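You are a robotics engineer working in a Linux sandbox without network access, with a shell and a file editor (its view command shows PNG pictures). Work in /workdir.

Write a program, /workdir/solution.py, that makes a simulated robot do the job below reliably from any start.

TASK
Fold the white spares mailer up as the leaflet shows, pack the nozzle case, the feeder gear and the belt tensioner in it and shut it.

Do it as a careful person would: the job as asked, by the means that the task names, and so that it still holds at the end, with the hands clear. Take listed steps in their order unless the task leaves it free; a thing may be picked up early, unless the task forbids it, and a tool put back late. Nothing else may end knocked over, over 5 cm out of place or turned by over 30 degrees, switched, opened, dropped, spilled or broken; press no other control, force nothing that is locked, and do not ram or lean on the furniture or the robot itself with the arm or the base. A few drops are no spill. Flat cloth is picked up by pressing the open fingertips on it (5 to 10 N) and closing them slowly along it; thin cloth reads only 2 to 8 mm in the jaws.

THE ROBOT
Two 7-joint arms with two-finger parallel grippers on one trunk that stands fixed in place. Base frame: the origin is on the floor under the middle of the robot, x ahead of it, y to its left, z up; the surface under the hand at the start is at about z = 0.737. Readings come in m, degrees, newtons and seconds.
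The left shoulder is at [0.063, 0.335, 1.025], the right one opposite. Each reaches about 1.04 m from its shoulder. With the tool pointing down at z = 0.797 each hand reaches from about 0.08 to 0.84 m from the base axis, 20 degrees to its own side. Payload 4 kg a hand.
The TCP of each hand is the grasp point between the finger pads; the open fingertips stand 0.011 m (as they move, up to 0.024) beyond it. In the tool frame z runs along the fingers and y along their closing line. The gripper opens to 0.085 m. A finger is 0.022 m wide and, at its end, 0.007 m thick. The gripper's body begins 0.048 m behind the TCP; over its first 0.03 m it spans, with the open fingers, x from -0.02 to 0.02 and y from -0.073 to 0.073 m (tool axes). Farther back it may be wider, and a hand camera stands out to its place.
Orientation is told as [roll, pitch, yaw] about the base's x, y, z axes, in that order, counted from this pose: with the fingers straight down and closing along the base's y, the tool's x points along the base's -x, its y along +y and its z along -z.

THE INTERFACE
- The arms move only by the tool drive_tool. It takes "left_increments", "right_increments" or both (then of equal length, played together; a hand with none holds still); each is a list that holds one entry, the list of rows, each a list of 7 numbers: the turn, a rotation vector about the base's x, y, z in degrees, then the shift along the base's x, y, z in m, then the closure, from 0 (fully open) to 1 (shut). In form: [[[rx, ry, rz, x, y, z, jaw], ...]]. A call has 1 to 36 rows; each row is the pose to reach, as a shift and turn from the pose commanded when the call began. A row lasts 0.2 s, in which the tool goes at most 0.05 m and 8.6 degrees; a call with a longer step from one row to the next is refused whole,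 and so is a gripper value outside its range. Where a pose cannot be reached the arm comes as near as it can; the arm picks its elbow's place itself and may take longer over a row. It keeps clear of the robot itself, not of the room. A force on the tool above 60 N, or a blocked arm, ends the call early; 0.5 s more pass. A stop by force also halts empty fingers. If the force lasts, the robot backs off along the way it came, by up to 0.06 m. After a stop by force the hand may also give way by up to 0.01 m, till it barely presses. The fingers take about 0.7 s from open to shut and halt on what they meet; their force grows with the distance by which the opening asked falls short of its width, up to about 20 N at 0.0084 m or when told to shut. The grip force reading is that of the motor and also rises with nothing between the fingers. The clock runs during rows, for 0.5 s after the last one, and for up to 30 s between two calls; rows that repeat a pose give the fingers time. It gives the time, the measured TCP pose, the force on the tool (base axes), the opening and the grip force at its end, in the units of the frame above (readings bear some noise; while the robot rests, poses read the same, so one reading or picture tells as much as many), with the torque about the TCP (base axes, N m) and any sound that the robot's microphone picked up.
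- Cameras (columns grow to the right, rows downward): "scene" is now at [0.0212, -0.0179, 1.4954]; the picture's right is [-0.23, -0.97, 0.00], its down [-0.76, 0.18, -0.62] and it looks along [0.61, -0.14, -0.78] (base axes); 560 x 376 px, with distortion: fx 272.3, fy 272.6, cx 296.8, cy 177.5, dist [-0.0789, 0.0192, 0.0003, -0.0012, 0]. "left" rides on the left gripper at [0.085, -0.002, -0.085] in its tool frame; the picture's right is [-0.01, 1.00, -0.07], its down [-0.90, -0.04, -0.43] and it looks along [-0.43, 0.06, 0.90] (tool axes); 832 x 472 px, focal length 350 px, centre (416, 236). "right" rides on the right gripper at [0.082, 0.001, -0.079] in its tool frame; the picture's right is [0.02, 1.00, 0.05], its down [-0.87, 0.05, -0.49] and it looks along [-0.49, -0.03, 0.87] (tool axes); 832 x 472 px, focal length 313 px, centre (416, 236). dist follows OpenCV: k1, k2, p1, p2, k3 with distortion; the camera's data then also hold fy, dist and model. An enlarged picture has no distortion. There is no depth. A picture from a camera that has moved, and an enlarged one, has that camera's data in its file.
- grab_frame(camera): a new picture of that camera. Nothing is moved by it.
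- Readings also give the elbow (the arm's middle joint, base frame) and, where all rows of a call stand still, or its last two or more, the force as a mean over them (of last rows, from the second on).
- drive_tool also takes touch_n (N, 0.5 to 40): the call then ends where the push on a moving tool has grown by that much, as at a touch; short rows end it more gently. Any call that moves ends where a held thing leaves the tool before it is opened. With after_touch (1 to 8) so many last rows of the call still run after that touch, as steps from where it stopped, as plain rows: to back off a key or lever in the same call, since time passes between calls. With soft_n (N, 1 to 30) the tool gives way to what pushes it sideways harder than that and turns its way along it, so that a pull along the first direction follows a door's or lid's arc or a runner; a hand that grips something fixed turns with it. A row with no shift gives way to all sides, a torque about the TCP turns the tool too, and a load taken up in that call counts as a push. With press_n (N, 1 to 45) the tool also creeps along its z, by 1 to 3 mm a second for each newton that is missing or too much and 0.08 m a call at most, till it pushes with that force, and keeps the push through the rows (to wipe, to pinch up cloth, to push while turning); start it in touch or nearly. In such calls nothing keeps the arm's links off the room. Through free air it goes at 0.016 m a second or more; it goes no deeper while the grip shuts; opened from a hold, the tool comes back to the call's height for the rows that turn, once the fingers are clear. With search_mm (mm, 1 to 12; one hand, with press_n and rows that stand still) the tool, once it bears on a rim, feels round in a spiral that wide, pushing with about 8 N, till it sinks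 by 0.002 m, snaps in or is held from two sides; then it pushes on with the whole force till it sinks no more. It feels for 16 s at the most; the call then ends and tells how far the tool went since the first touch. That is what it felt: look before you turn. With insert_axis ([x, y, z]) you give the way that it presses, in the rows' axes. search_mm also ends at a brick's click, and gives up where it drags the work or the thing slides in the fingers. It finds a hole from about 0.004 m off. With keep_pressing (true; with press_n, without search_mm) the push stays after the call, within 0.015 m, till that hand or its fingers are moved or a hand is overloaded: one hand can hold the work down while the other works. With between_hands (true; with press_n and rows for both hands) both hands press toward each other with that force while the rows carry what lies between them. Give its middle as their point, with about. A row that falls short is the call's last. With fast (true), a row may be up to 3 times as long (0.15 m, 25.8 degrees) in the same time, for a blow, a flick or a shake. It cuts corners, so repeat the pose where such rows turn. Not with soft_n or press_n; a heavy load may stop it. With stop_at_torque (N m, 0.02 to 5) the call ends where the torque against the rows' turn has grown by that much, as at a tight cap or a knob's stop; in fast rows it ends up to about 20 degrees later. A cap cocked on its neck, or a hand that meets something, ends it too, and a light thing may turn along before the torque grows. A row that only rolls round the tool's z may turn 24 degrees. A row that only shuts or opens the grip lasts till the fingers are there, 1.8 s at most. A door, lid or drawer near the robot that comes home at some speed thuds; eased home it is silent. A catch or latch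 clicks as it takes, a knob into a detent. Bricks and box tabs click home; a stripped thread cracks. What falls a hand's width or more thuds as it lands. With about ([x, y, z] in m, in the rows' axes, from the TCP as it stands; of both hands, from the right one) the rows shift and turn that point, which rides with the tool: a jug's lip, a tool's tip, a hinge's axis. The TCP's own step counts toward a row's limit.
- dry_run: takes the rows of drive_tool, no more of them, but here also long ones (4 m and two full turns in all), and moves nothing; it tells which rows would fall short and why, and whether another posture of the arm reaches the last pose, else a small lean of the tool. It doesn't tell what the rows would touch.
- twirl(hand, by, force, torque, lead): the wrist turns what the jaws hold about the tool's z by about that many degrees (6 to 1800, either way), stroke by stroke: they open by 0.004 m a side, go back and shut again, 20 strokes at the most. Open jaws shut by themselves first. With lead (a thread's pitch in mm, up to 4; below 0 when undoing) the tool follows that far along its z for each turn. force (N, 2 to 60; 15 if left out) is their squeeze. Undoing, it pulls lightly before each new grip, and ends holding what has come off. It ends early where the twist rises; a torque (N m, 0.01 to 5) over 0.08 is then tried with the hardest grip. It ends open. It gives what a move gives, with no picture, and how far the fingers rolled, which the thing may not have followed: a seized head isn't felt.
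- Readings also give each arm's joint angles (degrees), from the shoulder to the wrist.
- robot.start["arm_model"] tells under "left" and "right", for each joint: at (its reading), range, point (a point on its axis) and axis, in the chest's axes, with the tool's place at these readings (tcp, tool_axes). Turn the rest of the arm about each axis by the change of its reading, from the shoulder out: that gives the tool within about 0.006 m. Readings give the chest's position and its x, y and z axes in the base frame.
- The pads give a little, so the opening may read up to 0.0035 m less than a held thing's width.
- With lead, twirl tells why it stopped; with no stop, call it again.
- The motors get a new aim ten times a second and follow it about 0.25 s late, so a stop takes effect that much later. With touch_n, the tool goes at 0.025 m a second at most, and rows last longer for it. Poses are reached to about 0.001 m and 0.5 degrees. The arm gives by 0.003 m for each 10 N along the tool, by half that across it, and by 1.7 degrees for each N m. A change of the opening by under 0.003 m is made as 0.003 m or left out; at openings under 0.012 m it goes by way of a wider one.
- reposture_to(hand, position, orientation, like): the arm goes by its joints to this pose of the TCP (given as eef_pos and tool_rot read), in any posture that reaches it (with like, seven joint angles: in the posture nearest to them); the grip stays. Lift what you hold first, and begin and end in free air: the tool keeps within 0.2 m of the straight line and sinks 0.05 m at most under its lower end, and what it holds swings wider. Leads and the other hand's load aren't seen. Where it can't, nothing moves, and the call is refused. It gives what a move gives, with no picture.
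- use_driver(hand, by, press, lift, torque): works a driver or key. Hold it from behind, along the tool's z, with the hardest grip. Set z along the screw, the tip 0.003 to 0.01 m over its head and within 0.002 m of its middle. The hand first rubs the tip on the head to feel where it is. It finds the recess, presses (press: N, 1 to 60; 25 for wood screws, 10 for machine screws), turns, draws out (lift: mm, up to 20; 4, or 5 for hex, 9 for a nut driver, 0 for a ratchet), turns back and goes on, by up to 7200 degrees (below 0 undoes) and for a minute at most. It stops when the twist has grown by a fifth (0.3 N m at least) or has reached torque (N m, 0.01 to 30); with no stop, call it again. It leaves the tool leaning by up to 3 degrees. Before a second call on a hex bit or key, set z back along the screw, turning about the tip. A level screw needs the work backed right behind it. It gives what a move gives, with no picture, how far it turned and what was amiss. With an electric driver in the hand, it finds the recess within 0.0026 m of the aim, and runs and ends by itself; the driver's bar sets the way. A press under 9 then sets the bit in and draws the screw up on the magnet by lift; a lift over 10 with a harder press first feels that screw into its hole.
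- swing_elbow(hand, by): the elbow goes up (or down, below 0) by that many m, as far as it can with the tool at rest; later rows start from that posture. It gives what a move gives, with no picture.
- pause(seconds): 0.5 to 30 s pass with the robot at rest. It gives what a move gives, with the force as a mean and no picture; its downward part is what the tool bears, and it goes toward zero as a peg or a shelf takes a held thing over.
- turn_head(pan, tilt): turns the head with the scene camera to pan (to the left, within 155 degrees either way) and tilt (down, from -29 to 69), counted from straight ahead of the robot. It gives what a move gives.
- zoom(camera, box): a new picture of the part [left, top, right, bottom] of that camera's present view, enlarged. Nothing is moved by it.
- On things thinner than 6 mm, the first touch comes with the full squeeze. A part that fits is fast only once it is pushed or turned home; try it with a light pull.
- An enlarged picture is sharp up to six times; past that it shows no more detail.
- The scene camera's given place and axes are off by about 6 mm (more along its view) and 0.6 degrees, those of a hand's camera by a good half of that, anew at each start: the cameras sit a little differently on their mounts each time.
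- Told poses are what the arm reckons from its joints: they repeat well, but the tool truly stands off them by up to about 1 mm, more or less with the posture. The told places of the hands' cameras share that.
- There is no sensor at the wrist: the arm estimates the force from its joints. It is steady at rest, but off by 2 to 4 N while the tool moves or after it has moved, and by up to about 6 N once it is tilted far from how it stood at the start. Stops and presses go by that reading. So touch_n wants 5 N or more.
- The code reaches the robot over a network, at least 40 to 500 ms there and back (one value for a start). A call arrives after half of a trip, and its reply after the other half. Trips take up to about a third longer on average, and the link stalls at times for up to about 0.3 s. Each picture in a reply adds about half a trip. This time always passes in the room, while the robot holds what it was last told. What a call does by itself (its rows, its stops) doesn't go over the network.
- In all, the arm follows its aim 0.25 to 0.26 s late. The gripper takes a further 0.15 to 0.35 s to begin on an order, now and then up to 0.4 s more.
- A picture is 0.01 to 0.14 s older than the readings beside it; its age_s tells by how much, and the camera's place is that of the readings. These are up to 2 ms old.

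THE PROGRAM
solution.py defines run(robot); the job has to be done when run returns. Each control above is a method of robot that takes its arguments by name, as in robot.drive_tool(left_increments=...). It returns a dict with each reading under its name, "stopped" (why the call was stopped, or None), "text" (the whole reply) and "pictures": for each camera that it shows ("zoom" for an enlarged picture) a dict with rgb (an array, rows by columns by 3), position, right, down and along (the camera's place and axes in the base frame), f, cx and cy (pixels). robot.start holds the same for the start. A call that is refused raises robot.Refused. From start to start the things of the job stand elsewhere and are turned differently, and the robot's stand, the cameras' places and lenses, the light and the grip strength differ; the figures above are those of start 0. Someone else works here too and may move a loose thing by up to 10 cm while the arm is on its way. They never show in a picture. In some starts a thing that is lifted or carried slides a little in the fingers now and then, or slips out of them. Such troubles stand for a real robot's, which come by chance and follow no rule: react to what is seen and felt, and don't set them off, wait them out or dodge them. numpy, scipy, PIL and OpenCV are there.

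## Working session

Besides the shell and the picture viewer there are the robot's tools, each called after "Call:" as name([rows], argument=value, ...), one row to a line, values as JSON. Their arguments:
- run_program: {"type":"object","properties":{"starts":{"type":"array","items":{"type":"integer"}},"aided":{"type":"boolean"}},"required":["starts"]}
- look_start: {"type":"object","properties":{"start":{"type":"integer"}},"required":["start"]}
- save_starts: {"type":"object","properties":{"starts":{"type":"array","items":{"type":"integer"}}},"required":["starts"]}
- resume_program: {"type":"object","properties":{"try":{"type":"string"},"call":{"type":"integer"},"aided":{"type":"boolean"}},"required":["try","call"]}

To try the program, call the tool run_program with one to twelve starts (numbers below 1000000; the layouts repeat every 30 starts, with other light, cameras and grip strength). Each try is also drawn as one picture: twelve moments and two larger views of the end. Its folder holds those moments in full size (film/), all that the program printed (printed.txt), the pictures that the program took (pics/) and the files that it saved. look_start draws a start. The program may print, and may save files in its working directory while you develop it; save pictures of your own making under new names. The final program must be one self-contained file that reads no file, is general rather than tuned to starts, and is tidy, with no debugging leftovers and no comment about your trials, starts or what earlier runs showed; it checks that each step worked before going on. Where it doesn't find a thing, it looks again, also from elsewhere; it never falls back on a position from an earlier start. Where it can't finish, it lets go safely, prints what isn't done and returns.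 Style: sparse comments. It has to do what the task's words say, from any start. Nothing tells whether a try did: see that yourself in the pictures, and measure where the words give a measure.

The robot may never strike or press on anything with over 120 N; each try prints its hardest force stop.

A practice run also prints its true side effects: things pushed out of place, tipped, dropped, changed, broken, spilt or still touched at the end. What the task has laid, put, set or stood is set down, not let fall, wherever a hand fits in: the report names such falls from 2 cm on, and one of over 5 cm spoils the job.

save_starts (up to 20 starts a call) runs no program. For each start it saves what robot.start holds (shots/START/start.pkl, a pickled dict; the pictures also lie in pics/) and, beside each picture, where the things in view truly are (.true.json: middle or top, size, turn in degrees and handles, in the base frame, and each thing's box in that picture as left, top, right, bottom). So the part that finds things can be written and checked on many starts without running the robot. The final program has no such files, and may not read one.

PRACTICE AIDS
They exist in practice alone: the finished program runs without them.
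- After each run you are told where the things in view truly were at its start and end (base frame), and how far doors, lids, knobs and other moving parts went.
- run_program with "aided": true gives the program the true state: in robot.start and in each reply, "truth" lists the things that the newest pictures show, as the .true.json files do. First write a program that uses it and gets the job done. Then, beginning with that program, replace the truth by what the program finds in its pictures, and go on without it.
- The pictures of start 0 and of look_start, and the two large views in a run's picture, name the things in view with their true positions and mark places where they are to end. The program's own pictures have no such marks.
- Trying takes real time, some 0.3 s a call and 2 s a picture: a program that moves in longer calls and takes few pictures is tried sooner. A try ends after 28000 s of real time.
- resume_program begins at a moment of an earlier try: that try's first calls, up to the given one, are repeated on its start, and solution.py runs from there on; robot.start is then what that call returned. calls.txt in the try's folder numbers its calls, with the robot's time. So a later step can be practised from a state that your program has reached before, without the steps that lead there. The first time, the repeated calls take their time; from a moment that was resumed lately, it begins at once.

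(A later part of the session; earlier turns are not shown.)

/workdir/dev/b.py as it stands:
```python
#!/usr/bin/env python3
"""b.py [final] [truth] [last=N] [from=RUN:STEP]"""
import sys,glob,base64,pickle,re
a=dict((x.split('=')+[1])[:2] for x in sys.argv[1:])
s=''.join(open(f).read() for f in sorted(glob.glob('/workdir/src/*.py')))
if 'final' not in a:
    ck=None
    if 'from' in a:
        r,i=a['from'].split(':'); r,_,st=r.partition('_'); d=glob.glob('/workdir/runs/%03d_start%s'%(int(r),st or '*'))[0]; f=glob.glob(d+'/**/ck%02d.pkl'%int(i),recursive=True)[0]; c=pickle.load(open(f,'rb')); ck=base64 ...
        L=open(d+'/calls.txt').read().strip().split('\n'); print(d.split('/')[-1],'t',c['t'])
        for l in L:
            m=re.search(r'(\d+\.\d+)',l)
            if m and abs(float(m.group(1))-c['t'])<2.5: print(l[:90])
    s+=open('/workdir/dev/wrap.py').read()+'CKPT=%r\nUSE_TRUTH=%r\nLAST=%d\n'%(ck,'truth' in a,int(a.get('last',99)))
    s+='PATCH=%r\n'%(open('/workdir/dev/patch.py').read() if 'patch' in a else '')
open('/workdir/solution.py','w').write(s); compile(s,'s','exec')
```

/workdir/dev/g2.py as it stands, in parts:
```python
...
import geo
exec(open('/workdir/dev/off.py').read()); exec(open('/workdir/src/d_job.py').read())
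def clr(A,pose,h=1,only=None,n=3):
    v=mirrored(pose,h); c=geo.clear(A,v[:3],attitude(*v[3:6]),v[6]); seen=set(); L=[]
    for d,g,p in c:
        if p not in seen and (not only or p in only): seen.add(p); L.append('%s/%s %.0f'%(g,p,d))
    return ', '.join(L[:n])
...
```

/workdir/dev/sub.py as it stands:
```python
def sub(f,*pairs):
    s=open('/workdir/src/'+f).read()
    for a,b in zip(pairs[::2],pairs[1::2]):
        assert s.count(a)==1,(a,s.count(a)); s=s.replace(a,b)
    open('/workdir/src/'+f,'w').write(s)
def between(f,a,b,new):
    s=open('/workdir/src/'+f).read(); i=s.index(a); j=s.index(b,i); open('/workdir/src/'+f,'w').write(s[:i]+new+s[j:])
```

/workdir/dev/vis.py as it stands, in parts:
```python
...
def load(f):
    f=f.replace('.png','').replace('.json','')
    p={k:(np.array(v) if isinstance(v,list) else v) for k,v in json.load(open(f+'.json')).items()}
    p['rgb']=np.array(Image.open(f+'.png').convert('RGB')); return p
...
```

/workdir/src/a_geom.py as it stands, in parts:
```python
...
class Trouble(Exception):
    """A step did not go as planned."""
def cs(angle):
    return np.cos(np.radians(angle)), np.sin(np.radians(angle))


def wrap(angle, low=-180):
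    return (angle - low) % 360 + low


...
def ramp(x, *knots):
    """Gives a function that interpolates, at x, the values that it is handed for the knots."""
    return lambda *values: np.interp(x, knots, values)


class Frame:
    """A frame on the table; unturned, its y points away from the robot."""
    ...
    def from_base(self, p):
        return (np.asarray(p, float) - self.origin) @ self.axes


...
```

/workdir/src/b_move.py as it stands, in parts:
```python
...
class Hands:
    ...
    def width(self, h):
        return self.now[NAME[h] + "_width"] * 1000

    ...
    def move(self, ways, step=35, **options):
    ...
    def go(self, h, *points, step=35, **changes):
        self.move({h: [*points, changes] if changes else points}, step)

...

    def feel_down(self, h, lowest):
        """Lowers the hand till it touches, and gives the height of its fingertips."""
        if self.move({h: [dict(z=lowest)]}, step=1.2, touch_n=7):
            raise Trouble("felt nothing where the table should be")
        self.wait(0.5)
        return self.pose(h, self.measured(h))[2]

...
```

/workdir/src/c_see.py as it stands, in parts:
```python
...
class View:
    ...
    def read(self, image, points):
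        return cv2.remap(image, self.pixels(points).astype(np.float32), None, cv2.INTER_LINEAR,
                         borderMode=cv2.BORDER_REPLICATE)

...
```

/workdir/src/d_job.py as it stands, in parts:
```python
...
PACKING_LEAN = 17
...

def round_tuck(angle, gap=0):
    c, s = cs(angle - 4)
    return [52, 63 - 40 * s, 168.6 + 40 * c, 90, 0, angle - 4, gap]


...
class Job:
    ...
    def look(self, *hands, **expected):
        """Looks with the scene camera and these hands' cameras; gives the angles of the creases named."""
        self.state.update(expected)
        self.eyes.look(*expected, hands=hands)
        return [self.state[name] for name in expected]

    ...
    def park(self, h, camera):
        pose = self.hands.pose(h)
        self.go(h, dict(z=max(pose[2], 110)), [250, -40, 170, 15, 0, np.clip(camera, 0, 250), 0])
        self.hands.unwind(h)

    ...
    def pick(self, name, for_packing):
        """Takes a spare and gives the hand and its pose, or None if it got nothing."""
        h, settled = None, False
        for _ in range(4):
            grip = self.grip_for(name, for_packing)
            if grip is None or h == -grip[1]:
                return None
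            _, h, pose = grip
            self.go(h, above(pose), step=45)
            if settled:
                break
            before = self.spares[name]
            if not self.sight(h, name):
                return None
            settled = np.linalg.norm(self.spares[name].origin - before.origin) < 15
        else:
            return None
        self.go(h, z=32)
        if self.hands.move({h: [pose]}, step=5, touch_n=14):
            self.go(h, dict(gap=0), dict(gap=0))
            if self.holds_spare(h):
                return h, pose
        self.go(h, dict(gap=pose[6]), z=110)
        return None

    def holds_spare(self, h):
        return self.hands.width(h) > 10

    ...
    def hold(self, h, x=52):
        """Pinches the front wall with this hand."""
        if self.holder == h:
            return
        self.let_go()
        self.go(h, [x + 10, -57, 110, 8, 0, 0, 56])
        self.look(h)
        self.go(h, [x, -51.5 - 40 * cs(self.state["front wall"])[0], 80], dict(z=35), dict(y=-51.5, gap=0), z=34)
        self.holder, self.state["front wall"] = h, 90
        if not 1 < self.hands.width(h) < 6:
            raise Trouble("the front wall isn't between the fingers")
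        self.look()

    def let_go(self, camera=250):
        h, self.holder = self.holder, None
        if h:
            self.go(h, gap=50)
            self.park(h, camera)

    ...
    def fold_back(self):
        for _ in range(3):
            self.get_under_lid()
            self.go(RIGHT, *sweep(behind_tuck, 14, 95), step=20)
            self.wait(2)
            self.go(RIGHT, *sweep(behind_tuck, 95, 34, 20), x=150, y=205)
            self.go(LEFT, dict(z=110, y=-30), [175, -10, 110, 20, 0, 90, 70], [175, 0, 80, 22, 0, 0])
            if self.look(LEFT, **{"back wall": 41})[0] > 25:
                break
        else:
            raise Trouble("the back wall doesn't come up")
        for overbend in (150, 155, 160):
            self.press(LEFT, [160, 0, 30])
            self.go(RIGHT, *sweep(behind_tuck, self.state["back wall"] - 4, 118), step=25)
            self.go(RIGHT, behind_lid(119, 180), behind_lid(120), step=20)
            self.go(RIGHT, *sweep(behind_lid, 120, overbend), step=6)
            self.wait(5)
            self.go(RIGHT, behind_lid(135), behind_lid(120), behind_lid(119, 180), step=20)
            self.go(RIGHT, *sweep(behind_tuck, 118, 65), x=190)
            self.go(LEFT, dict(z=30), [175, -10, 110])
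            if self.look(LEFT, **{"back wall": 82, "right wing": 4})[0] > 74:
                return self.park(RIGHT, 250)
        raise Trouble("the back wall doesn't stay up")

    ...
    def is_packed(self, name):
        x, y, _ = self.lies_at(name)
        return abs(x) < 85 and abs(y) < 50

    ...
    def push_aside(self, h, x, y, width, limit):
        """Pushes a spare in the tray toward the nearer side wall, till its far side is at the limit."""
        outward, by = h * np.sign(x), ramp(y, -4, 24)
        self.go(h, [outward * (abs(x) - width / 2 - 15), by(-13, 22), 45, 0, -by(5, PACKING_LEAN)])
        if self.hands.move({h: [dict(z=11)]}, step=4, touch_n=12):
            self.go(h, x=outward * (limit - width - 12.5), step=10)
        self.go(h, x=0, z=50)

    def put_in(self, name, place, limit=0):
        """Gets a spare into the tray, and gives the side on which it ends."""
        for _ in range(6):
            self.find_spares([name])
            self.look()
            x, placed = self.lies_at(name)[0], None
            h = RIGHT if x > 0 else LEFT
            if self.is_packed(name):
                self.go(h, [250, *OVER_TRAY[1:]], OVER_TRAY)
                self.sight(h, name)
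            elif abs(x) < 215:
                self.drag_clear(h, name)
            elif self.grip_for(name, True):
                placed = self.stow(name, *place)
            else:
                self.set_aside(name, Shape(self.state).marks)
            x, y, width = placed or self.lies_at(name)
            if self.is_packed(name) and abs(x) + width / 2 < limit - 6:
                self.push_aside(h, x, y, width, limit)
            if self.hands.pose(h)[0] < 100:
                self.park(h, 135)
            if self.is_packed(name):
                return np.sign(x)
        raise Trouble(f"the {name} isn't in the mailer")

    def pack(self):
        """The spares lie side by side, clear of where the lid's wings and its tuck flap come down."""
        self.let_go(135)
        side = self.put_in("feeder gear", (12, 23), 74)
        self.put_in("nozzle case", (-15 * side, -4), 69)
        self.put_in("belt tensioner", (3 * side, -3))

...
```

```bash
cd /workdir && python3 - <<'E'
exec(open('dev/sub.py').read())
sub('b_move.py','''    def feel_down(self''','''    def grasp(self, h):
        """Shuts the fingers and gives the width at which they come to rest."""
        self.go(h, *[dict(gap=0)] * 4)
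        return self.width(h)

    def feel_down(self''')
between('d_job.py','''        self.go(h, [x + 10, -57, 110, 8, 0, 0, 56])''','    def let_go(','''        for _ in range(3):
            self.go(h, [x + 10, -57, 110, 8, 0, 0, 56])
            self.look(h)
            self.go(h, [x, -51.5 - 40 * cs(self.state["front wall"])[0], 80], dict(z=34), y=-51.5)
            if 1 < self.hands.grasp(h) < 6:
                self.holder, self.state["front wall"] = h, 90
                self.look()
                return
            self.go(h, gap=56)
        raise Trouble("the front wall isn't between the fingers")

''')
sub('d_job.py','''            self.go(h, dict(gap=0), dict(gap=0))
            if self.holds_spare(h):''','''            self.hands.grasp(h)
            if self.holds_spare(h):''','''            self.go(h, dict(gap=0), dict(gap=0))
            self.go(h, [260''','''            self.hands.grasp(h)
            self.go(h, [260''')
E
grep -h "hold:1005" runs/049*/trace.txt runs/047*/trace.txt | awk '{print $5}' | sort | uniq -c; grep -h -B1 "pick:917" runs/049_start65/trace.txt | cut -c1-60; grep -n "fold_tuck" -A0 runs/049_start50/trace.txt | cut -c1-150
```

```text
      2 24,-52,34
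      1 25,-51,33
      3 25,-51,34
      1 25,-51,35
      1 25,-52,33
      5 25,-52,34
      1 25,-52,35
      1 26,-51,35
      2 26,-52,34
      1 35,-50,33
      1 35,-51,33
      2 35,-51,34
      5 35,-52,33
      7 35,-52,34
      1 36,-51,34
      1 36,-52,33
      2 51,-51,33
      1 51,-52,33
      2 51,-52,34
      1 51,-53,35
      2 52,-51,33
     18 52,-51,34
      4 52,-51,35
      1 52,-51,36
      1 52,-52,33
     17 52,-52,34
      5 52,-52,35
      2 53,-51,34
      3 53,-51,35
      2 53,-52,33
      3 53,-52,34
      3 53,-52,35
      1 53,-53,34
t70 drive pick:916 L 321,26,3 w56 F0,-1,-2 J89,22,44,38 | -1
t71 drive pick:917 L 322,26,3 w28 F2,-1,-1 J89,22,44,38 | -1
--
t91 drive pick:916 R 284,79,3 w65 F-0,-1,2 J76,-7,50,57 | -1
t93 drive pick:917 R 284,80,4 w40 F-0,-0,0 J76,-6,51,57 | -1
--
t117 drive pick:916 R 232,239,6 w68 F-1,0,1 J46,-14,55,7 | -
t118 drive pick:917 R 232,239,5 w41 F-1,-2,0 J47,-14,55,7 | 
315:t692 drive fold_tuck:1229 R 51,67,208 w60 F-2,-3,-3 J76,-59,70,-49 | 1,-3,1 y1 t0 
316:t694 drive fold_tuck:1230 R 52,65,208 w3 F-3,-4,-2 J77,-59,70,-49 | 1,-3,1 y1 t0  l=3 t=-1
317:t698 drive fold_tuck:1231 R 52,24,158 w3 F-3,-5,2 J84,-36,54,59 | -0,-3,1 y1 t0  l=5 t=110
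318:t700 pause fold_tuck:1232 | -0,-3,1 y1 t0 
319:t702 drive fold_tuck:1233 R 52,29,190 w3 F-3,-3,-0 J85,-49,60,14 | -0,-3,1 y1 t0  t=61
320:t704 drive fold_tuck:1234 R 52,28,190 w40 F-3,-3,-1 J85,-49,60,15 | -0,-3,1 y1 t0  l=1
321:t709 drive fold_tuck:1235 R 215,19,170 w83 F-1,-3,-1 J83,-3,58,98 | -0,-3,1 y1 t0 
```

```bash
cd /workdir && cp -r src dev/src_049 && python3 - <<'E'
exec(open('dev/sub.py').read())
sub('b_move.py','[dict(gap=0)] * 4','[dict(gap=0)] * 5')
sub('d_job.py','abs(x) - width / 2 - 15)','abs(x) - width / 2 - 10)',
'''        side = self.put_in("feeder gear", (12, 23), 74)
        self.put_in("nozzle case", (-15 * side, -4), 69)
        self.put_in("belt tensioner", (3 * side, -3))''','''        side = self.put_in("nozzle case", (-15, -4), 69)
        self.put_in("feeder gear", (-15 * side, 23), 74)
        self.put_in("belt tensioner", (-3 * side, -3))''',
'''                self.park(h, 135)
            if self.is_packed(name):
                return np.sign(x)''','''                self.park(h, 135)
                self.look()
                if self.is_packed(name):
                    return np.sign(x)''')
E
cat dev/g2.py | head -40; python3 - <<'E'
import pickle,glob,numpy as np
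np.set_printoptions(precision=0,suppress=True)
exec(open('/workdir/src/a_geom.py').read())
for d in sorted(glob.glob('/workdir/runs/04[79]_start*')):
    L=pickle.load(open(d+'/looks.pkl','rb'))
    try: t13=pickle.load(open(d+'/ck10.pkl','rb'))['t']
    except: continue
    v=[v for v in L['views'] if v['t']<=t13][-1]; T=v['T']; m=T['']; F=Frame(*np.array(m['centre'])*1000,m['yaw']+90)
    print(d[-11:],*['%s %s %.0f %s'%(n[:3],F.from_base(np.array(T[n]['centre'])*1000),wrap(2*(T[n]['yaw']-m['yaw']-90))/2,np.array(T[n]['size'])*1000) for n in('nozzle case','feeder gear','belt tensioner')])
E
```

```text
import sys; sys.path.insert(0,'/workdir/dev')
import geo
exec(open('/workdir/dev/off.py').read()); exec(open('/workdir/src/d_job.py').read())
def clr(A,pose,h=1,only=None,n=3):
    v=mirrored(pose,h); c=geo.clear(A,v[:3],attitude(*v[3:6]),v[6]); seen=set(); L=[]
    for d,g,p in c:
        if p not in seen and (not only or p in only): seen.add(p); L.append('%s/%s %.0f'%(g,p,d))
    return ', '.join(L[:n])
_r=Rb(); _r.start=pickle.load(open('/workdir/shots/9/start.pkl','rb'))
def J(pose,x,h=1):
    H=Hands(_r,Frame(x,0,742)); q,ok=H.arms[h].posture(*H.tool_pose(h,pose)); return q[3:].round().astype(int).tolist()
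047_start36 noz [-47.   1.  10.] -8 [58. 38. 15.] fee [50. 27. 10.] 87 [46. 46. 16.] bel [ 2. -3. 10.] 0 [59. 26. 16.]
047_start38 noz [-46.   0.  10.] -7 [61. 39. 16.] fee [48. 27. 10.] 85 [45. 45. 16.] bel [ 4. -3.  9.] 0 [64. 28. 15.]
047_start40 noz [-48.  -1.   9.] -7 [61. 39. 16.] fee [53. 28.  9.] 85 [45. 45. 16.] bel [ 5. -4.  9.] 0 [56. 24. 17.]
047_start41 noz [-51.  -3.  10.] -3 [62. 40. 17.] fee [52. 29.  9.] -68 [44. 44. 16.] bel [ 4. -1. 10.] 0 [59. 26. 17.]
047_start42 noz [-46.   1.  10.] -7 [66. 43. 17.] fee [51. 29.  9.] -44 [40. 40. 15.] bel [ 5. -3.  9.] 0 [58. 25. 15.]
047_start44 noz [-45.  -2.   9.] -6 [62. 40. 16.] fee [52. 28. 10.] -27 [43. 43. 16.] bel [ 5. -3. 10.] 0 [61. 27. 16.]
047_start46 noz [-50.   0.  10.] -5 [63. 40. 17.] fee [51. 28. 10.] 19 [44. 44. 16.] bel [ 3. -3.  9.] 0 [58. 25. 15.]
047_start48 noz [-46.   0.  10.] -6 [60. 39. 17.] fee [47. 28.  9.] 14 [41. 41. 15.] bel [ 5. -0.  9.] 0 [58. 25. 16.]
049_start49 noz [-48.   1.  10.] -6 [59. 38. 17.] fee [53. 29. 10.] -74 [42. 42. 16.] bel [ 1. -2.  9.] 1 [57. 25. 16.]
049_start50 noz [-46.   2.  10.] -9 [58. 37. 15.] fee [45. 28. 10.] -41 [45. 45. 16.] bel [ 5. -3. 10.] 0 [64. 28. 17.]
049_start52 noz [-50.  -1.  10.] -6 [59. 38. 16.] fee [50. 29.  9.] 8 [43. 43. 16.] bel [ 4. -3. 10.] 0 [60. 26. 16.]
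049_start55 noz [-50.  -1.  10.] -5 [63. 41. 17.] fee [53. 28.  9.] -77 [42. 42. 16.] bel [ 2. -3. 10.] 0 [65. 28. 16.]
049_start56 noz [-47.   2.   9.] -7 [66. 42. 15.] fee [53. 31.  9.] 67 [40. 40. 16.] bel [ 4. -2.  9.] 0 [62. 27. 16.]
049_start57 noz [-47.  -1.  10.] -4 [67. 43. 16.] fee [52. 27. 11.] 48 [46. 46. 17.] bel [ 5. -3. 10.] 0 [56. 24. 16.]
049_start58 noz [-51.   1.  10.] -7 [60. 39. 17.] fee [48. 27. 10.] 1 [46. 46. 17.] bel [ 3. -3. 10.] 0 [60. 26. 16.]
049_start62 noz [-45.  -1.  10.] -7 [64. 41. 17.] fee [46. 29.  9.] 14 [43. 43. 15.] bel [ 6. -2. 10.] 0 [56. 24. 17.]
049_start64 noz [-47.   1.   9.] -6 [67. 43. 15.] fee [51. 27. 10.] -27 [43. 43. 17.] bel [ 5. -4.  9.] -1 [65. 28. 16.]
```

```bash
cd /workdir && sed -n '/def clear/,/return/p' dev/geo.py | head -20; grep -n "def \|^[A-Z]" dev/geo.py | head -30
```

```text
def clear(A,tip,Q,w,skip=()):
    "sorted list of (distance, part, panel)"
    T=poses(A); p=tcp(tip,Q,w); G=grip(w); out=[]
    for n,(R,t) in T.items():
        S=(SMP[n]@R.T+t-p)@Q
        for g,(P,E,_) in G.items():
            if n in skip and g[:4] in('fing',): continue
            out.append(((S@E[:,:3].T+E[:,3]).max(1).min()-1.5,g,n))
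    for g,(P,E,_) in G.items():
        if not('base' in skip and g[:4]=='fing'): out.append(((P@Q.T+p)[:,2].min(),g,'table'))
    return sorted(out)
5:def rect(x0,x1,y0,y1): return [(x0,y0),(x1,y0),(x1,y1),(x0,y1)]
6:PAN={'base':(None,None,None,rect(-93,93,-51.5,51.5)),
18:def poses(A):
24:def on(A,n,x,y,z=0): R,t=poses(A)[n]; return t+R@np.array([x,y,z],float)
25:def samples(P,d=4):
30:SMP={n:samples(v[3]) for n,v in PAN.items()}
31:def tipz(w): return 24-56.89+np.sqrt(57.15**2-(w/2-5.48)**2)
33:def grip(w):
54:def ori(cam,lean=0,toward=0):
57:def tcp(tip,Q,w): return np.array(tip,float)-Q[:,2]*tipz(w)
58:def clear(A,tip,Q,w,skip=()):
69:def between(a,b):
78:ST=pickle.load(open('/workdir/shots/21/start.pkl','rb')); ARM={h:Arm(ST,h) for h in('left','right')}
79:MC=rot([0,0,1],-90)
80:def reach(h,tip,Q,w,x=0.62,q=None):
82:def report(tag,A,left=None,right=None,skip=(),n=3):
92:def draw(A,hands,views=((0,0),(90,0),(0,90)),sc=0.7,size=(380,300)):
104:def hv(v,s): v=mirror(v,s); return (v[:3],att(*v[3:6]),v[6])
105:def rep(tag,A,r=None,l=None,**k): report(tag,A,left=None if l is None else hv(l,-1),right=None if r is None else hv(r,1),**k)
```

```bash
cd /workdir && sed -n '33,53p' dev/geo.py; python3 - <<'E'
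exec(open('dev/g2.py').read())
print(list(geo.PAN))
A={n:90 for n in geo.PAN}; 
for n in A:
    if n in('base','l','t','lid','tuck','tf') or 'lw' in n or 'wing' in n or n=='rw': A[n]=0
print(A)
for x in(12,15,18,21,24):
    for g in(47,53): print(x,g,clr(A,[x,23,10,0,-17,270,g],n=4))
for p in ([-20,-6,11,0,-8,270,0],[-18,27,11,0,-20,270,0],[-18,22,11,0,-17,270,0],[20,27,11,0,-20,270,0]): print(p,clr(A,p,n=5))
E
```

```text
def grip(w):
    w=round(w)
    if w in _c: return _c[w]
    t=tipz(w); h=w/2; f=w/85; G={}
    ex=lambda L,s:np.array([(sx*x,s*y,z) for x,y,z in L for sx in(-1,1)],float)
    for n,s in(('+',1),('-',-1)):
        G['fing'+n]=ex([(11,h,t),(11,h+5,t),(11,h+12.5,t-7),(11,h+12.5,t-37),(11,h,t-38)],s)
        G['foll'+n]=ex([(11,h+7,t-7),(11,h+12.5,t-7),(14,h+30,t-46),(14,h+7,t-52)],s)
        G['link'+n]=ex([(14,h+30,t-44),(18,h+7,t-46),(14,62+13*f,-60+24*f),(14,62+8*f,-92),(19,8,-82)],s)
    G['body']=ex([(20,38,-48),(20,42,-82),(37,42,-98)],1); G['body']=np.r_[G['body'],G['body']*[1,-1,1]]
    a=np.linspace(0,6.283,13)[:-1]; cyl=lambda r,z0,z1:np.array([(r*np.cos(u),r*np.sin(u),z) for u in a for z in(z0,z1)])
    box=lambda x0,x1,y,z0,z1:np.array([(x,v,z) for x in(x0,x1) for v in(-y,y) for z in(z0,z1)],float)
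    G['cyl']=cyl(39,-95,-140); G['wrist']=cyl(46,-140,-350)
    G['box']=box(-54,-30,20,-83,-120); G['cam']=box(63,100,22,-76,-118); G['vis']=box(0,78,46,-115,-170)
    out={}
    for n,P in G.items():
        H=ConvexHull(P); pts=[P]
        for sx in H.simplices:
            for i in range(3): a_,b_=P[sx[i]],P[sx[i-1]]; pts.append(np.linspace(a_,b_,int(np.linalg.norm(a_-b_)/14)+2))
        out[n]=(P,np.unique(np.round(H.equations,4),axis=0),np.unique(np.round(np.vstack(pts)),axis=0))
    _c[w]=out; return out
['base', 'fw', 'bw', 'lid', 'tuck', 'lfe', 'lbe', 'low', 'lwt', 'liw', 'llw', 'rfe', 'rbe', 'row', 'rwt', 'riw', 'rlw']
{'base': 0, 'fw': 90, 'bw': 90, 'lid': 0, 'tuck': 0, 'lfe': 90, 'lbe': 90, 'low': 90, 'lwt': 0, 'liw': 90, 'llw': 0, 'rfe': 90, 'rbe': 90, 'row': 90, 'rwt': 90, 'riw': 90, 'rlw': 0}
12 47 link+/liw -16, link-/rwt 3, link-/riw 3, fing-/base 4
12 53 link+/liw -15, link-/rwt 2, link-/riw 2, fing-/base 4
15 47 link+/liw -18, link-/rwt 0, link-/riw 0, fing-/base 4
15 53 link+/liw -17, link-/riw -1, link-/rwt -1, fing-/base 4
18 47 link+/liw -18, link-/riw -2, link-/rwt -2, fing-/base 4
18 53 link+/liw -18, link-/riw -4, link-/rwt -4, link-/row 3
21 47 link+/liw -17, link-/rwt -4, link-/riw -4, link-/row 1
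21 53 link+/liw -17, link-/riw -6, link-/rwt -6, link-/row 0
24 47 link+/liw -17, link-/riw -6, link-/rwt -6, link-/row -1
24 53 link+/liw -17, link-/rwt -8, link-/riw -8, link-/row -3
[-20, -6, 11, 0, -8, 270, 0] link+/liw -16, fing+/base 6, fing+/table 9, link+/lwt 15, box/lid 16
[-18, 27, 11, 0, -20, 270, 0] link+/liw -16, fing+/base 3, box/lid 7, fing+/table 7, fing+/bw 10
[-18, 22, 11, 0, -17, 270, 0] link+/liw -16, fing+/base 4, box/lid 6, fing+/table 8, link+/lwt 13
[20, 27, 11, 0, -20, 270, 0] link+/liw -9, fing+/base 3, box/lid 7, fing+/table 7, link-/rwt 10
```

```bash
cd /workdir && python3 - <<'E'
exec(open('dev/sub.py').read())
between('d_job.py','        outward, by = h * np.sign(x), ramp(y, -4, 24)','    def put_in(','''        outward = h * np.sign(x)
        start, end = outward * (abs(x) - width / 2 - 9), outward * (limit - width - 12.5)
        entry = (start - 6 * outward, y) if y < 15 else (0, -19)
        self.go(h, in_tray(*entry, 45))
        if self.hands.move({h: [in_tray(*entry)]}, step=4, touch_n=12):
            self.go(h, in_tray(start, entry[1]), in_tray(start, y), in_tray(end, y), step=8)
        self.go(h, x=0, z=50)

''')
sub('d_job.py','''def round_tuck(''','''def in_tray(x, y, z=11):
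    return [x, np.clip(y, -19, 22), z, 0, -np.interp(y, (-13, 22), (5, PACKING_LEAN))]


def round_tuck(''')
exec(open('dev/g2.py').read())
A={n:90 for n in geo.PAN}
for n in('base','lid','tuck','llw','rlw'): A[n]=0
for p in((0,-19),(-17,-19),(20,-4),(-17,0),(-17,23)): print(p,clr(A,in_tray(*p)+[270,0],n=5))
E
python3 dev/b.py
```

```text
(0, -19) fing+/base 7, link+/fw 7, fing-/table 10, box/lid 23, box/tuck 29
(-17, -19) fing+/base 7, link-/fw 7, fing-/table 10, link+/lwt 18, link+/liw 18
(20, -4) fing+/base 6, fing+/table 9, box/lid 14, link-/rwt 14, link-/riw 14
(-17, 0) fing+/base 5, fing+/table 9, box/lid 13, link+/lwt 16, link+/liw 16
(-17, 23) fing+/base 4, box/lid 6, fing+/table 8, link+/lwt 13, link+/liw 13
```

Call:
run_program(starts=[65,59,77,73,84,83,69,63,67,81], aided=true)

```text
start 65: the program ran to its end; ended at 689 s after 336 calls; force stops 0; side effects: none; picture: runs/050_start65/film.png
truly, at the start (base frame, m): white spares mailer middle [0.585, 0.013, 0.74], turned -129.0 degrees; nozzle case middle [0.801, -0.233, 0.746], turned -172.0 degrees; white spares mailer inside top [0.588, 0.011, 0.741], turned -129.0 degrees; feeder gear middle [0.641, -0.285, 0.746], turned -118.0 degrees; belt tensioner middle [0.587, 0.323, 0.746], turned 124.0 degrees; white spares mailer left front ear middle [0.591, 0.154, 0.74], turned to -0.0 degrees (shut 90.0, open 0.0); white spares mailer right inner wall middle [0.457, -0.144, 0.74], turned to -0.0 degrees (shut 90.0, open 0.0); white spares mailer right wall top middle [0.48, -0.115, 0.74], turned to -0.0 degrees (shut 90.0, open 0.0); white spares mailer front wall middle [0.519, 0.067, 0.74], turned to 0.0 degrees (shut 90.0, open 0.0); white spares mailer right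 outer wall middle [0.504, -0.086, 0.74], turned to -0.0 degrees (shut 90.0, open 0.0); white spares mailer right front ear middle [0.448, -0.02, 0.74], turned to -0.0 degrees (shut 90.0, open 0.0); white spares mailer left outer wall middle [0.666, 0.112, 0.74], turned to -0.0 degrees (shut 90.0, open 0.0); white spares mailer right back ear middle [0.579, -0.128, 0.74], turned to 0.0 degrees (shut 90.0, open 0.0); white spares mailer left wall top middle [0.69, 0.142, 0.74], turned to -0.0 degrees (shut 90.0, open 0.0); white spares mailer left inner wall middle [0.714, 0.17, 0.74], turned to -0.0 degrees (shut 90.0, open 0.0); white spares mailer right lid wing middle [0.649, -0.177, 0.74], turned to 0.0 degrees (shut 90.0, open 0.0)
truly, at the end (base frame, m): white spares mailer middle [0.545, 0.002, 0.74], turned -89.0 degrees; nozzle case middle [0.716, -0.346, 0.746], turned -169.0 degrees; white spares mailer inside top [0.549, 0.002, 0.741], turned -89.0 degrees; feeder gear middle [0.596, -0.346, 0.746], turned -118.0 degrees; belt tensioner middle [0.601, 0.346, 0.746], turned 125.0 degrees; white spares mailer right lid wing middle [0.612, -0.104, 0.857], turned to -1.1 degrees (shut 90.0, open 0.0); white spares mailer tuck flap middle [0.617, 0.003, 0.938], turned to 1.0 degrees (shut 90.0, open 0.0); white spares mailer right wall top middle [0.546, -0.088, 0.809], turned to 90.3 degrees (shut 90.0, open 0.0); white spares mailer right back ear middle [0.579, -0.088, 0.775], turned to 89.4 degrees (shut 90.0, open 0.0); white spares mailer right outer wall middle [0.546, -0.092, 0.774], turned to 89.6 degrees (shut 90.0, open 0.0); white spares mailer right inner wall middle [0.546, -0.085, 0.775], turned to 89.1 degrees (shut 90.0, open 0.0); white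 spares mailer lid middle [0.609, 0.003, 0.858], turned to 0.7 degrees (shut 90.0, open 0.0); white spares mailer right front ear middle [0.518, -0.089, 0.773], turned to 89.4 degrees (shut 90.0, open 0.0); white spares mailer back wall middle [0.6, 0.003, 0.774], turned to 83.5 degrees (shut 90.0, open 0.0)
truly, parts that move: white spares mailer left front ear turns from 90 (shut) to 0 (open) degrees: -0 at the start, -11.2 to 150.4 on the way, 89.5 at the end; white spares mailer right inner wall turns from 90 (shut) to 0 (open) degrees: -0 at the start, -0 to 109.2 on the way, 89.1 at the end; white spares mailer right wall top turns from 90 (shut) to 0 (open) degrees: -0 at the start, -0 to 90.7 on the way, 90.3 at the end; white spares mailer front wall turns from 90 (shut) to 0 (open) degrees: 0 at the start, 0 to 140.4 on the way, 89.8 at the end; white spares mailer right outer wall turns from 90 (shut) to 0 (open) degrees: -0 at the start, -0 to 90.3 on the way, 89.6 at the end; white spares mailer right front ear turns from 90 (shut) to 0 (open) degrees: -0 at the start, -11.2 to 149.8 on the way, 89.4 at the end; white spares mailer left outer wall turns from 90 (shut) to 0 (open) degrees: -0 at the start, -0 to 90.4 on the way, 89.6 at the end; white spares mailer right back ear turns from 90 (shut) to 0 (open) degrees: 0 at the start, -19.5 to 152.7 on the way, 89.4 at the end
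step 9 t681 Trouble("the nozzle case isn't in the mailer")
Stopped: the nozzle case isn't in the mailer. Not done: pack the spares; fold the tuck flap; fold in the right wing; fold in the left wing; shut the lid.
t689 Fmax 32

start 59: the program ran to its end; ended at 837 s after 423 calls; force stops 0; side effects: none; picture: runs/050_start59/film.png
truly, at the start (base frame, m): white spares mailer middle [0.61, -0.132, 0.738], turned -69.0 degrees; nozzle case middle [0.695, 0.182, 0.744], turned 80.0 degrees; white spares mailer inside top [0.614, -0.13, 0.739], turned -69.0 degrees; feeder gear middle [0.703, -0.411, 0.745], turned 31.0 degrees; belt tensioner middle [0.487, -0.321, 0.744], turned 66.0 degrees; white spares mailer left inner wall middle [0.537, 0.057, 0.738], turned to -0.0 degrees (shut 90.0, open 0.0); white spares mailer left wall top middle [0.55, 0.023, 0.738], turned to -0.0 degrees (shut 90.0, open 0.0); white spares mailer left outer wall middle [0.564, -0.012, 0.738], turned to -0.0 degrees (shut 90.0, open 0.0); white spares mailer left back ear middle [0.648, 0.004, 0.738], turned to 0.0 degrees (shut 90.0, open 0.0); white spares mailer left front ear middle [0.49, -0.057, 0.738], turned to -0.0 degrees (shut 90.0, open 0.0); white spares mailer right front ear middle [0.571, -0.267, 0.738], turned to -0.0 degrees (shut 90.0, open 0.0); white spares mailer left lid wing middle [0.73, 0.029, 0.738], turned to 0.0 degrees (shut 90.0, open 0.0); white spares mailer front wall middle [0.53, -0.163, 0.738], turned to 0.0 degrees (shut 90.0, open 0.0); white spares mailer right outer wall middle [0.656, -0.251, 0.738], turned to -0.0 degrees (shut 90.0, open 0.0); white spares mailer back wall middle [0.69, -0.101, 0.738],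 turned to -0.0 degrees (shut 90.0, open 0.0); white spares mailer right wall top middle [0.669, -0.287, 0.738], turned to -0.0 degrees (shut 90.0, open 0.0)
truly, at the end (base frame, m): white spares mailer middle [0.548, -0.001, 0.738], turned -89.0 degrees; white spares mailer right wall top middle [0.549, -0.091, 0.807], turned to 90.1 degrees (shut 90.0, open 0.0); white spares mailer left wall top middle [0.547, 0.089, 0.807], turned to 88.5 degrees (shut 90.0, open 0.0); white spares mailer right outer wall middle [0.549, -0.094, 0.772], turned to 89.6 degrees (shut 90.0, open 0.0); white spares mailer right front ear middle [0.52, -0.091, 0.771], turned to 89.4 degrees (shut 90.0, open 0.0); white spares mailer left front ear middle [0.518, 0.089, 0.771], turned to 89.4 degrees (shut 90.0, open 0.0); white spares mailer left outer wall middle [0.547, 0.093, 0.772], turned to 89.6 degrees (shut 90.0, open 0.0); white spares mailer right inner wall middle [0.549, -0.087, 0.773], turned to 89.3 degrees (shut 90.0, open 0.0); white spares mailer right lid wing middle [0.551, -0.082, 0.779], turned to 91.6 degrees (shut 90.0, open 0.0); white spares mailer left inner wall middle [0.547, 0.085, 0.773], turned to 90.9 degrees (shut 90.0, open 0.0); white spares mailer left lid wing middle [0.549, 0.079, 0.779], turned to 94.6 degrees (shut 90.0, open 0.0); white spares mailer lid middle [0.548, -0.001, 0.804], turned to 91.5 degrees (shut 90.0, open 0.0); white spares mailer front wall middle [0.496, -0.001, 0.772], turned to 89.2 degrees (shut 90.0, open 0.0); white spares mailer tuck flap middle [0.499, -0.001, 0.771], turned to 88.1 degrees (shut 90.0, open 0.0); white spares mailer back wall middle [0.599, 0.0, 0.772], turned to 91.1 degrees (shut 90.0, open 0.0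)
truly, parts that move: white spares mailer left inner wall turns from 90 (shut) to 0 (open) degrees: -0 at the start, -0 to 110.5 on the way, 90.9 at the end; white spares mailer left wall top turns from 90 (shut) to 0 (open) degrees: -0 at the start, -0.5 to 88.8 on the way, 88.5 at the end; white spares mailer left outer wall turns from 90 (shut) to 0 (open) degrees: -0 at the start, -0.1 to 90.4 on the way, 89.6 at the end; white spares mailer left back ear turns from 90 (shut) to 0 (open) degrees: 0 at the start, -20.3 to 154.3 on the way, 89.5 at the end; white spares mailer left front ear turns from 90 (shut) to 0 (open) degrees: -0 at the start, -12.6 to 151.5 on the way, 89.4 at the end; white spares mailer right front ear turns from 90 (shut) to 0 (open) degrees: -0 at the start, -12.6 to 151.2 on the way, 89.4 at the end; white spares mailer left lid wing turns from 90 (shut) to 0 (open) degrees: 0 at the start, 0 to 161.6 on the way, 94.6 at the end; white spares mailer front wall turns from 90 (shut) to 0 (open) degrees: 0 at the start, 0 to 141.1 on the way, 89.2 at the end
The mailer is folded, packed and shut.
t836 Fmax 36

start 77: the program ran to its end; ended at 881 s after 384 calls; force stops 0; side effects: none; picture: runs/050_start77/film.png
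truly, at the start (base frame, m): white spares mailer middle [0.608, -0.185, 0.75], turned 24.0 degrees; nozzle case middle [0.52, -0.448, 0.757], turned -3.0 degrees; white spares mailer inside top [0.607, -0.181, 0.752], turned 24.0 degrees; feeder gear middle [0.576, 0.192, 0.757], turned -126.0 degrees; belt tensioner middle [0.562, -0.506, 0.757], turned 21.0 degrees; white spares mailer tuck flap middle [0.507, 0.045, 0.75], turned to -0.0 degrees (shut 90.0, open 0.0); white spares mailer lid middle [0.54, -0.029, 0.75], turned to -0.0 degrees (shut 90.0, open 0.0); white spares mailer left lid wing middle [0.442, -0.073, 0.75], turned to 0.0 degrees (shut 90.0, open 0.0); white spares mailer right lid wing middle [0.638, 0.014, 0.75], turned to 0.0 degrees (shut 90.0, open 0.0); white spares mailer back wall middle [0.574, -0.106, 0.75], turned to -0.0 degrees (shut 90.0, open 0.0); white spares mailer left back ear middle [0.471, -0.153, 0.75], turned to 0.0 degrees (shut 90.0, open 0.0); white spares mailer left front ear middle [0.539, -0.308, 0.75], turned to -0.0 degrees (shut 90.0, open 0.0); white spares mailer right back ear middle [0.678, -0.062, 0.75], turned to 0.0 degrees (shut 90.0, open 0.0); white spares mailer left inner wall middle [0.422, -0.266, 0.75], turned to -0.0 degrees (shut 90.0, open 0.0); white spares mailer left wall top middle [0.456, -0.252, 0.75], turned to -0.0 degrees (shut 90.0, open 0.0); white spares mailer left outer wall middle [0.491, -0.236, 0.75], turned to -0.0 degrees (shut 90.0, open 0.0)
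truly, at the end (base frame, m): white spares mailer middle [0.547, 0.001, 0.75], turned -89.0 degrees; white spares mailer right wall top middle [0.548, -0.089, 0.819], turned to 89.7 degrees (shut 90.0, open 0.0); white spares mailer left wall top middle [0.546, 0.091, 0.82], turned to 85.6 degrees (shut 90.0, open 0.0); white spares mailer right front ear middle [0.519, -0.089, 0.784], turned to 89.5 degrees (shut 90.0, open 0.0); white spares mailer right outer wall middle [0.548, -0.092, 0.785], turned to 89.6 degrees (shut 90.0, open 0.0); white spares mailer left outer wall middle [0.546, 0.095, 0.785], turned to 89.6 degrees (shut 90.0, open 0.0); white spares mailer left front ear middle [0.517, 0.091, 0.784], turned to 89.4 degrees (shut 90.0, open 0.0); white spares mailer right inner wall middle [0.548, -0.085, 0.786], turned to 89.7 degrees (shut 90.0, open 0.0); white spares mailer left inner wall middle [0.546, 0.088, 0.786], turned to 93.8 degrees (shut 90.0, open 0.0); white spares mailer right lid wing middle [0.551, -0.079, 0.792], turned to 94.0 degrees (shut 90.0, open 0.0); white spares mailer left lid wing middle [0.549, 0.081, 0.792], turned to 94.1 degrees (shut 90.0, open 0.0); white spares mailer lid middle [0.548, 0.001, 0.817], turned to 91.6 degrees (shut 90.0, open 0.0); white spares mailer front wall middle [0.496, 0.001, 0.785], turned to 89.5 degrees (shut 90.0, open 0.0); white spares mailer tuck flap middle [0.499, 0.001, 0.784], turned to 88.0 degrees (shut 90.0, open 0.0); white spares mailer back wall middle [0.598, 0.002, 0.785], turned to 90.9 degrees (shut 90.0, open 0.0)
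truly, parts that move: white spares mailer tuck flap turns from 90 (shut) to 0 (open) degrees: -0 at the start, -0 to 117.8 on the way, 88 at the end; white spares mailer lid turns from 90 (shut) to 0 (open) degrees: -0 at the start, -1.3 to 91.6 on the way, 91.6 at the end; white spares mailer left lid wing turns from 90 (shut) to 0 (open) degrees: 0 at the start, 0 to 159.9 on the way, 94.1 at the end; white spares mailer right lid wing turns from 90 (shut) to 0 (open) degrees: 0 at the start, 0 to 159.9 on the way, 94 at the end; white spares mailer back wall turns from 90 (shut) to 0 (open) degrees: -0 at the start, -0 to 144.7 on the way, 90.9 at the end; white spares mailer left back ear turns from 90 (shut) to 0 (open) degrees: 0 at the start, -18.8 to 155 on the way, 89.5 at the end; white spares mailer left front ear turns from 90 (shut) to 0 (open) degrees: -0 at the start, -14.2 to 152.3 on the way, 89.4 at the end; white spares mailer right back ear turns from 90 (shut) to 0 (open) degrees: 0 at the start, -18.8 to 152.8 on the way, 89.4 at the end
The mailer is folded, packed and shut.
t880 Fmax 29

start 73: the program ran to its end; ended at 781 s after 368 calls; force stops 0; side effects: none; picture: runs/050_start73/film.png
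truly, at the start (base frame, m): white spares mailer middle [0.601, -0.016, 0.743], turned 134.0 degrees; nozzle case middle [0.535, 0.204, 0.749], turned -58.0 degrees; white spares mailer inside top [0.598, -0.019, 0.744], turned 134.0 degrees; feeder gear middle [0.609, -0.32, 0.749], turned 64.0 degrees; belt tensioner middle [0.558, -0.358, 0.75], turned -55.0 degrees; white spares mailer right wall top middle [0.485, 0.102, 0.743], turned to -0.0 degrees (shut 90.0, open 0.0); white spares mailer right outer wall middle [0.511, 0.075, 0.743], turned to -0.0 degrees (shut 90.0, open 0.0); white spares mailer right inner wall middle [0.459, 0.129, 0.743], turned to -0.0 degrees (shut 90.0, open 0.0); white spares mailer right back ear middle [0.461, 0.005, 0.743], turned to 0.0 degrees (shut 90.0, open 0.0); white spares mailer right lid wing middle [0.404, -0.058, 0.743], turned to 0.0 degrees (shut 90.0, open 0.0); white spares mailer right front ear middle [0.583, 0.123, 0.743], turned to -0.0 degrees (shut 90.0, open 0.0); white spares mailer back wall middle [0.539, -0.077, 0.743], turned to -0.0 degrees (shut 90.0, open 0.0); white spares mailer left lid wing middle [0.554, -0.212, 0.743], turned to 0.0 degrees (shut 90.0, open 0.0); white spares mailer lid middle [0.478, -0.135, 0.743], turned to -0.0 degrees (shut 90.0, open 0.0); white spares mailer front wall middle [0.662, 0.043, 0.743], turned to 0.0 degrees (shut 90.0, open 0.0); white spares mailer tuck flap middle [0.42, -0.192, 0.743], turned to -0.0 degrees (shut 90.0, open 0.0)
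truly, at the end (base frame, m): white spares mailer middle [0.547, 0.002, 0.743], turned -91.0 degrees; nozzle case middle [0.546, 0.051, 0.752], turned 176.0 degrees; white spares mailer inside top [0.551, 0.002, 0.744], turned -91.0 degrees; feeder gear middle [0.575, -0.052, 0.752], turned -57.0 degrees; belt tensioner middle [0.544, -0.003, 0.753], turned -1.0 degrees; white spares mailer tuck flap middle [0.585, 0.001, 0.932], turned to 48.9 degrees (shut 90.0, open 0.0); white spares mailer right lid wing middle [0.581, -0.087, 0.861], turned to 76.9 degrees (shut 90.0, open 0.0); white spares mailer left lid wing middle [0.609, 0.108, 0.861], turned to 0.9 degrees (shut 90.0, open 0.0); white spares mailer lid middle [0.608, 0.001, 0.861], turned to 6.1 degrees (shut 90.0, open 0.0); white spares mailer left wall top middle [0.549, 0.092, 0.812], turned to 88.3 degrees (shut 90.0, open 0.0); white spares mailer right wall top middle [0.545, -0.089, 0.812], turned to 88.4 degrees (shut 90.0, open 0.0); white spares mailer left front ear middle [0.52, 0.092, 0.776], turned to 89.5 degrees (shut 90.0, open 0.0); white spares mailer left inner wall middle [0.548, 0.088, 0.778], turned to 91.1 degrees (shut 90.0, open 0.0); white spares mailer front wall middle [0.495, 0.003, 0.777], turned to 90.0 degrees (shut 90.0, open 0.0); white spares mailer left outer wall middle [0.549, 0.095, 0.778], turned to 89.6 degrees (shut 90.0, open 0.0); white spares mailer right outer wall middle [0.545, -0.092, 0.778], turned to 89.6 degrees (shut 90.0, open 0.0)
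truly, parts that move: white spares mailer right wall top turns from 90 (shut) to 0 (open) degrees: -0 at the start, -0 to 89.9 on the way, 88.4 at the end; white spares mailer right outer wall turns from 90 (shut) to 0 (open) degrees: -0 at the start, -0 to 90.3 on the way, 89.6 at the end; white spares mailer right inner wall turns from 90 (shut) to 0 (open) degrees: -0 at the start, -0 to 109.4 on the way, 91 at the end; white spares mailer right back ear turns from 90 (shut) to 0 (open) degrees: 0 at the start, -18.6 to 146.7 on the way, 89.4 at the end; white spares mailer right lid wing turns from 90 (shut) to 0 (open) degrees: 0 at the start, 0 to 99.8 on the way, 76.9 at the end; white spares mailer right front ear turns from 90 (shut) to 0 (open) degrees: -0 at the start, -13.1 to 150.3 on the way, 89.5 at the end; white spares mailer back wall turns from 90 (shut) to 0 (open) degrees: -0 at the start, -0 to 144.7 on the way, 83 at the end; white spares mailer left lid wing turns from 90 (shut) to 0 (open) degrees: 0 at the start, 0 to 1.2 on the way, 0.9 at the end
step 10 t771 Trouble("the mailer doesn't look as it should")
Stopped: the mailer doesn't look as it should. Not done: fold the tuck flap; fold in the right wing; fold in the left wing; shut the lid.
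t781 Fmax 33

start 84: the program ran to its end; ended at 925 s after 386 calls; force stops 0; side effects: none; picture: runs/050_start84/film.png
truly, at the start (base frame, m): white spares mailer middle [0.68, 0.064, 0.738], turned 118.0 degrees; nozzle case middle [0.714, -0.276, 0.745], turned 57.0 degrees; white spares mailer inside top [0.676, 0.062, 0.739], turned 118.0 degrees; feeder gear middle [0.546, 0.347, 0.744], turned -109.0 degrees; belt tensioner middle [0.637, -0.234, 0.745], turned -100.0 degrees; white spares mailer right inner wall middle [0.584, 0.242, 0.738], turned to -0.0 degrees (shut 90.0, open 0.0); white spares mailer right wall top middle [0.601, 0.21, 0.738], turned to -0.0 degrees (shut 90.0, open 0.0); white spares mailer right outer wall middle [0.619, 0.176, 0.738], turned to -0.0 degrees (shut 90.0, open 0.0); white spares mailer right back ear middle [0.552, 0.123, 0.738], turned to 0.0 degrees (shut 90.0, open 0.0); white spares mailer right front ear middle [0.701, 0.203, 0.738], turned to -0.0 degrees (shut 90.0, open 0.0); white spares mailer right lid wing middle [0.479, 0.078, 0.738], turned to 0.0 degrees (shut 90.0, open 0.0); white spares mailer back wall middle [0.604, 0.023, 0.738], turned to -0.0 degrees (shut 90.0, open 0.0); white spares mailer front wall middle [0.755, 0.104, 0.738], turned to 0.0 degrees (shut 90.0, open 0.0); white spares mailer tuck flap middle [0.459, -0.055, 0.738], turned to -0.0 degrees (shut 90.0, open 0.0); white spares mailer left lid wing middle [0.581, -0.111, 0.738], turned to 0.0 degrees (shut 90.0, open 0.0); white spares mailer lid middle [0.53, -0.017, 0.738], turned to -0.0 degrees (shut 90.0, open 0.0)
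truly, at the end (base frame, m): white spares mailer middle [0.538, 0.002, 0.738], turned -89.0 degrees; white spares mailer right wall top middle [0.539, -0.089, 0.807], turned to 90.0 degrees (shut 90.0, open 0.0); white spares mailer left wall top middle [0.536, 0.092, 0.807], turned to 86.6 degrees (shut 90.0, open 0.0); white spares mailer right front ear middle [0.51, -0.089, 0.771], turned to 89.5 degrees (shut 90.0, open 0.0); white spares mailer right outer wall middle [0.539, -0.092, 0.772], turned to 89.6 degrees (shut 90.0, open 0.0); white spares mailer left outer wall middle [0.536, 0.095, 0.772], turned to 89.6 degrees (shut 90.0, open 0.0); white spares mailer left front ear middle [0.507, 0.091, 0.771], turned to 89.4 degrees (shut 90.0, open 0.0); white spares mailer right inner wall middle [0.539, -0.085, 0.773], turned to 89.4 degrees (shut 90.0, open 0.0); white spares mailer left inner wall middle [0.536, 0.088, 0.773], turned to 92.8 degrees (shut 90.0, open 0.0); white spares mailer right lid wing middle [0.541, -0.078, 0.779], turned to 94.1 degrees (shut 90.0, open 0.0); white spares mailer left lid wing middle [0.539, 0.082, 0.779], turned to 94.5 degrees (shut 90.0, open 0.0); white spares mailer lid middle [0.538, 0.002, 0.804], turned to 91.5 degrees (shut 90.0, open 0.0); white spares mailer front wall middle [0.486, 0.001, 0.772], turned to 89.4 degrees (shut 90.0, open 0.0); white spares mailer tuck flap middle [0.489, 0.001, 0.771], turned to 88.1 degrees (shut 90.0, open 0.0); white spares mailer back wall middle [0.589, 0.002, 0.772], turned to 91.0 degrees (shut 90.0, open 0.0)
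truly, parts that move: white spares mailer right inner wall turns from 90 (shut) to 0 (open) degrees: -0 at the start, -0 to 109.7 on the way, 89.4 at the end; white spares mailer right wall top turns from 90 (shut) to 0 (open) degrees: -0 at the start, -0 to 90.2 on the way, 90 at the end; white spares mailer right outer wall turns from 90 (shut) to 0 (open) degrees: -0 at the start, -0 to 90.4 on the way, 89.6 at the end; white spares mailer right back ear turns from 90 (shut) to 0 (open) degrees: 0 at the start, -18.5 to 153.6 on the way, 89.5 at the end; white spares mailer right front ear turns from 90 (shut) to 0 (open) degrees: -0 at the start, -13.4 to 152.3 on the way, 89.5 at the end; white spares mailer right lid wing turns from 90 (shut) to 0 (open) degrees: 0 at the start, -1.3 to 160.2 on the way, 94.1 at the end; white spares mailer back wall turns from 90 (shut) to 0 (open) degrees: -0 at the start, -0 to 144.6 on the way, 91 at the end; white spares mailer front wall turns from 90 (shut) to 0 (open) degrees: 0 at the start, 0 to 141.5 on the way, 89.4 at the end
The mailer is folded, packed and shut.
t924 Fmax 28

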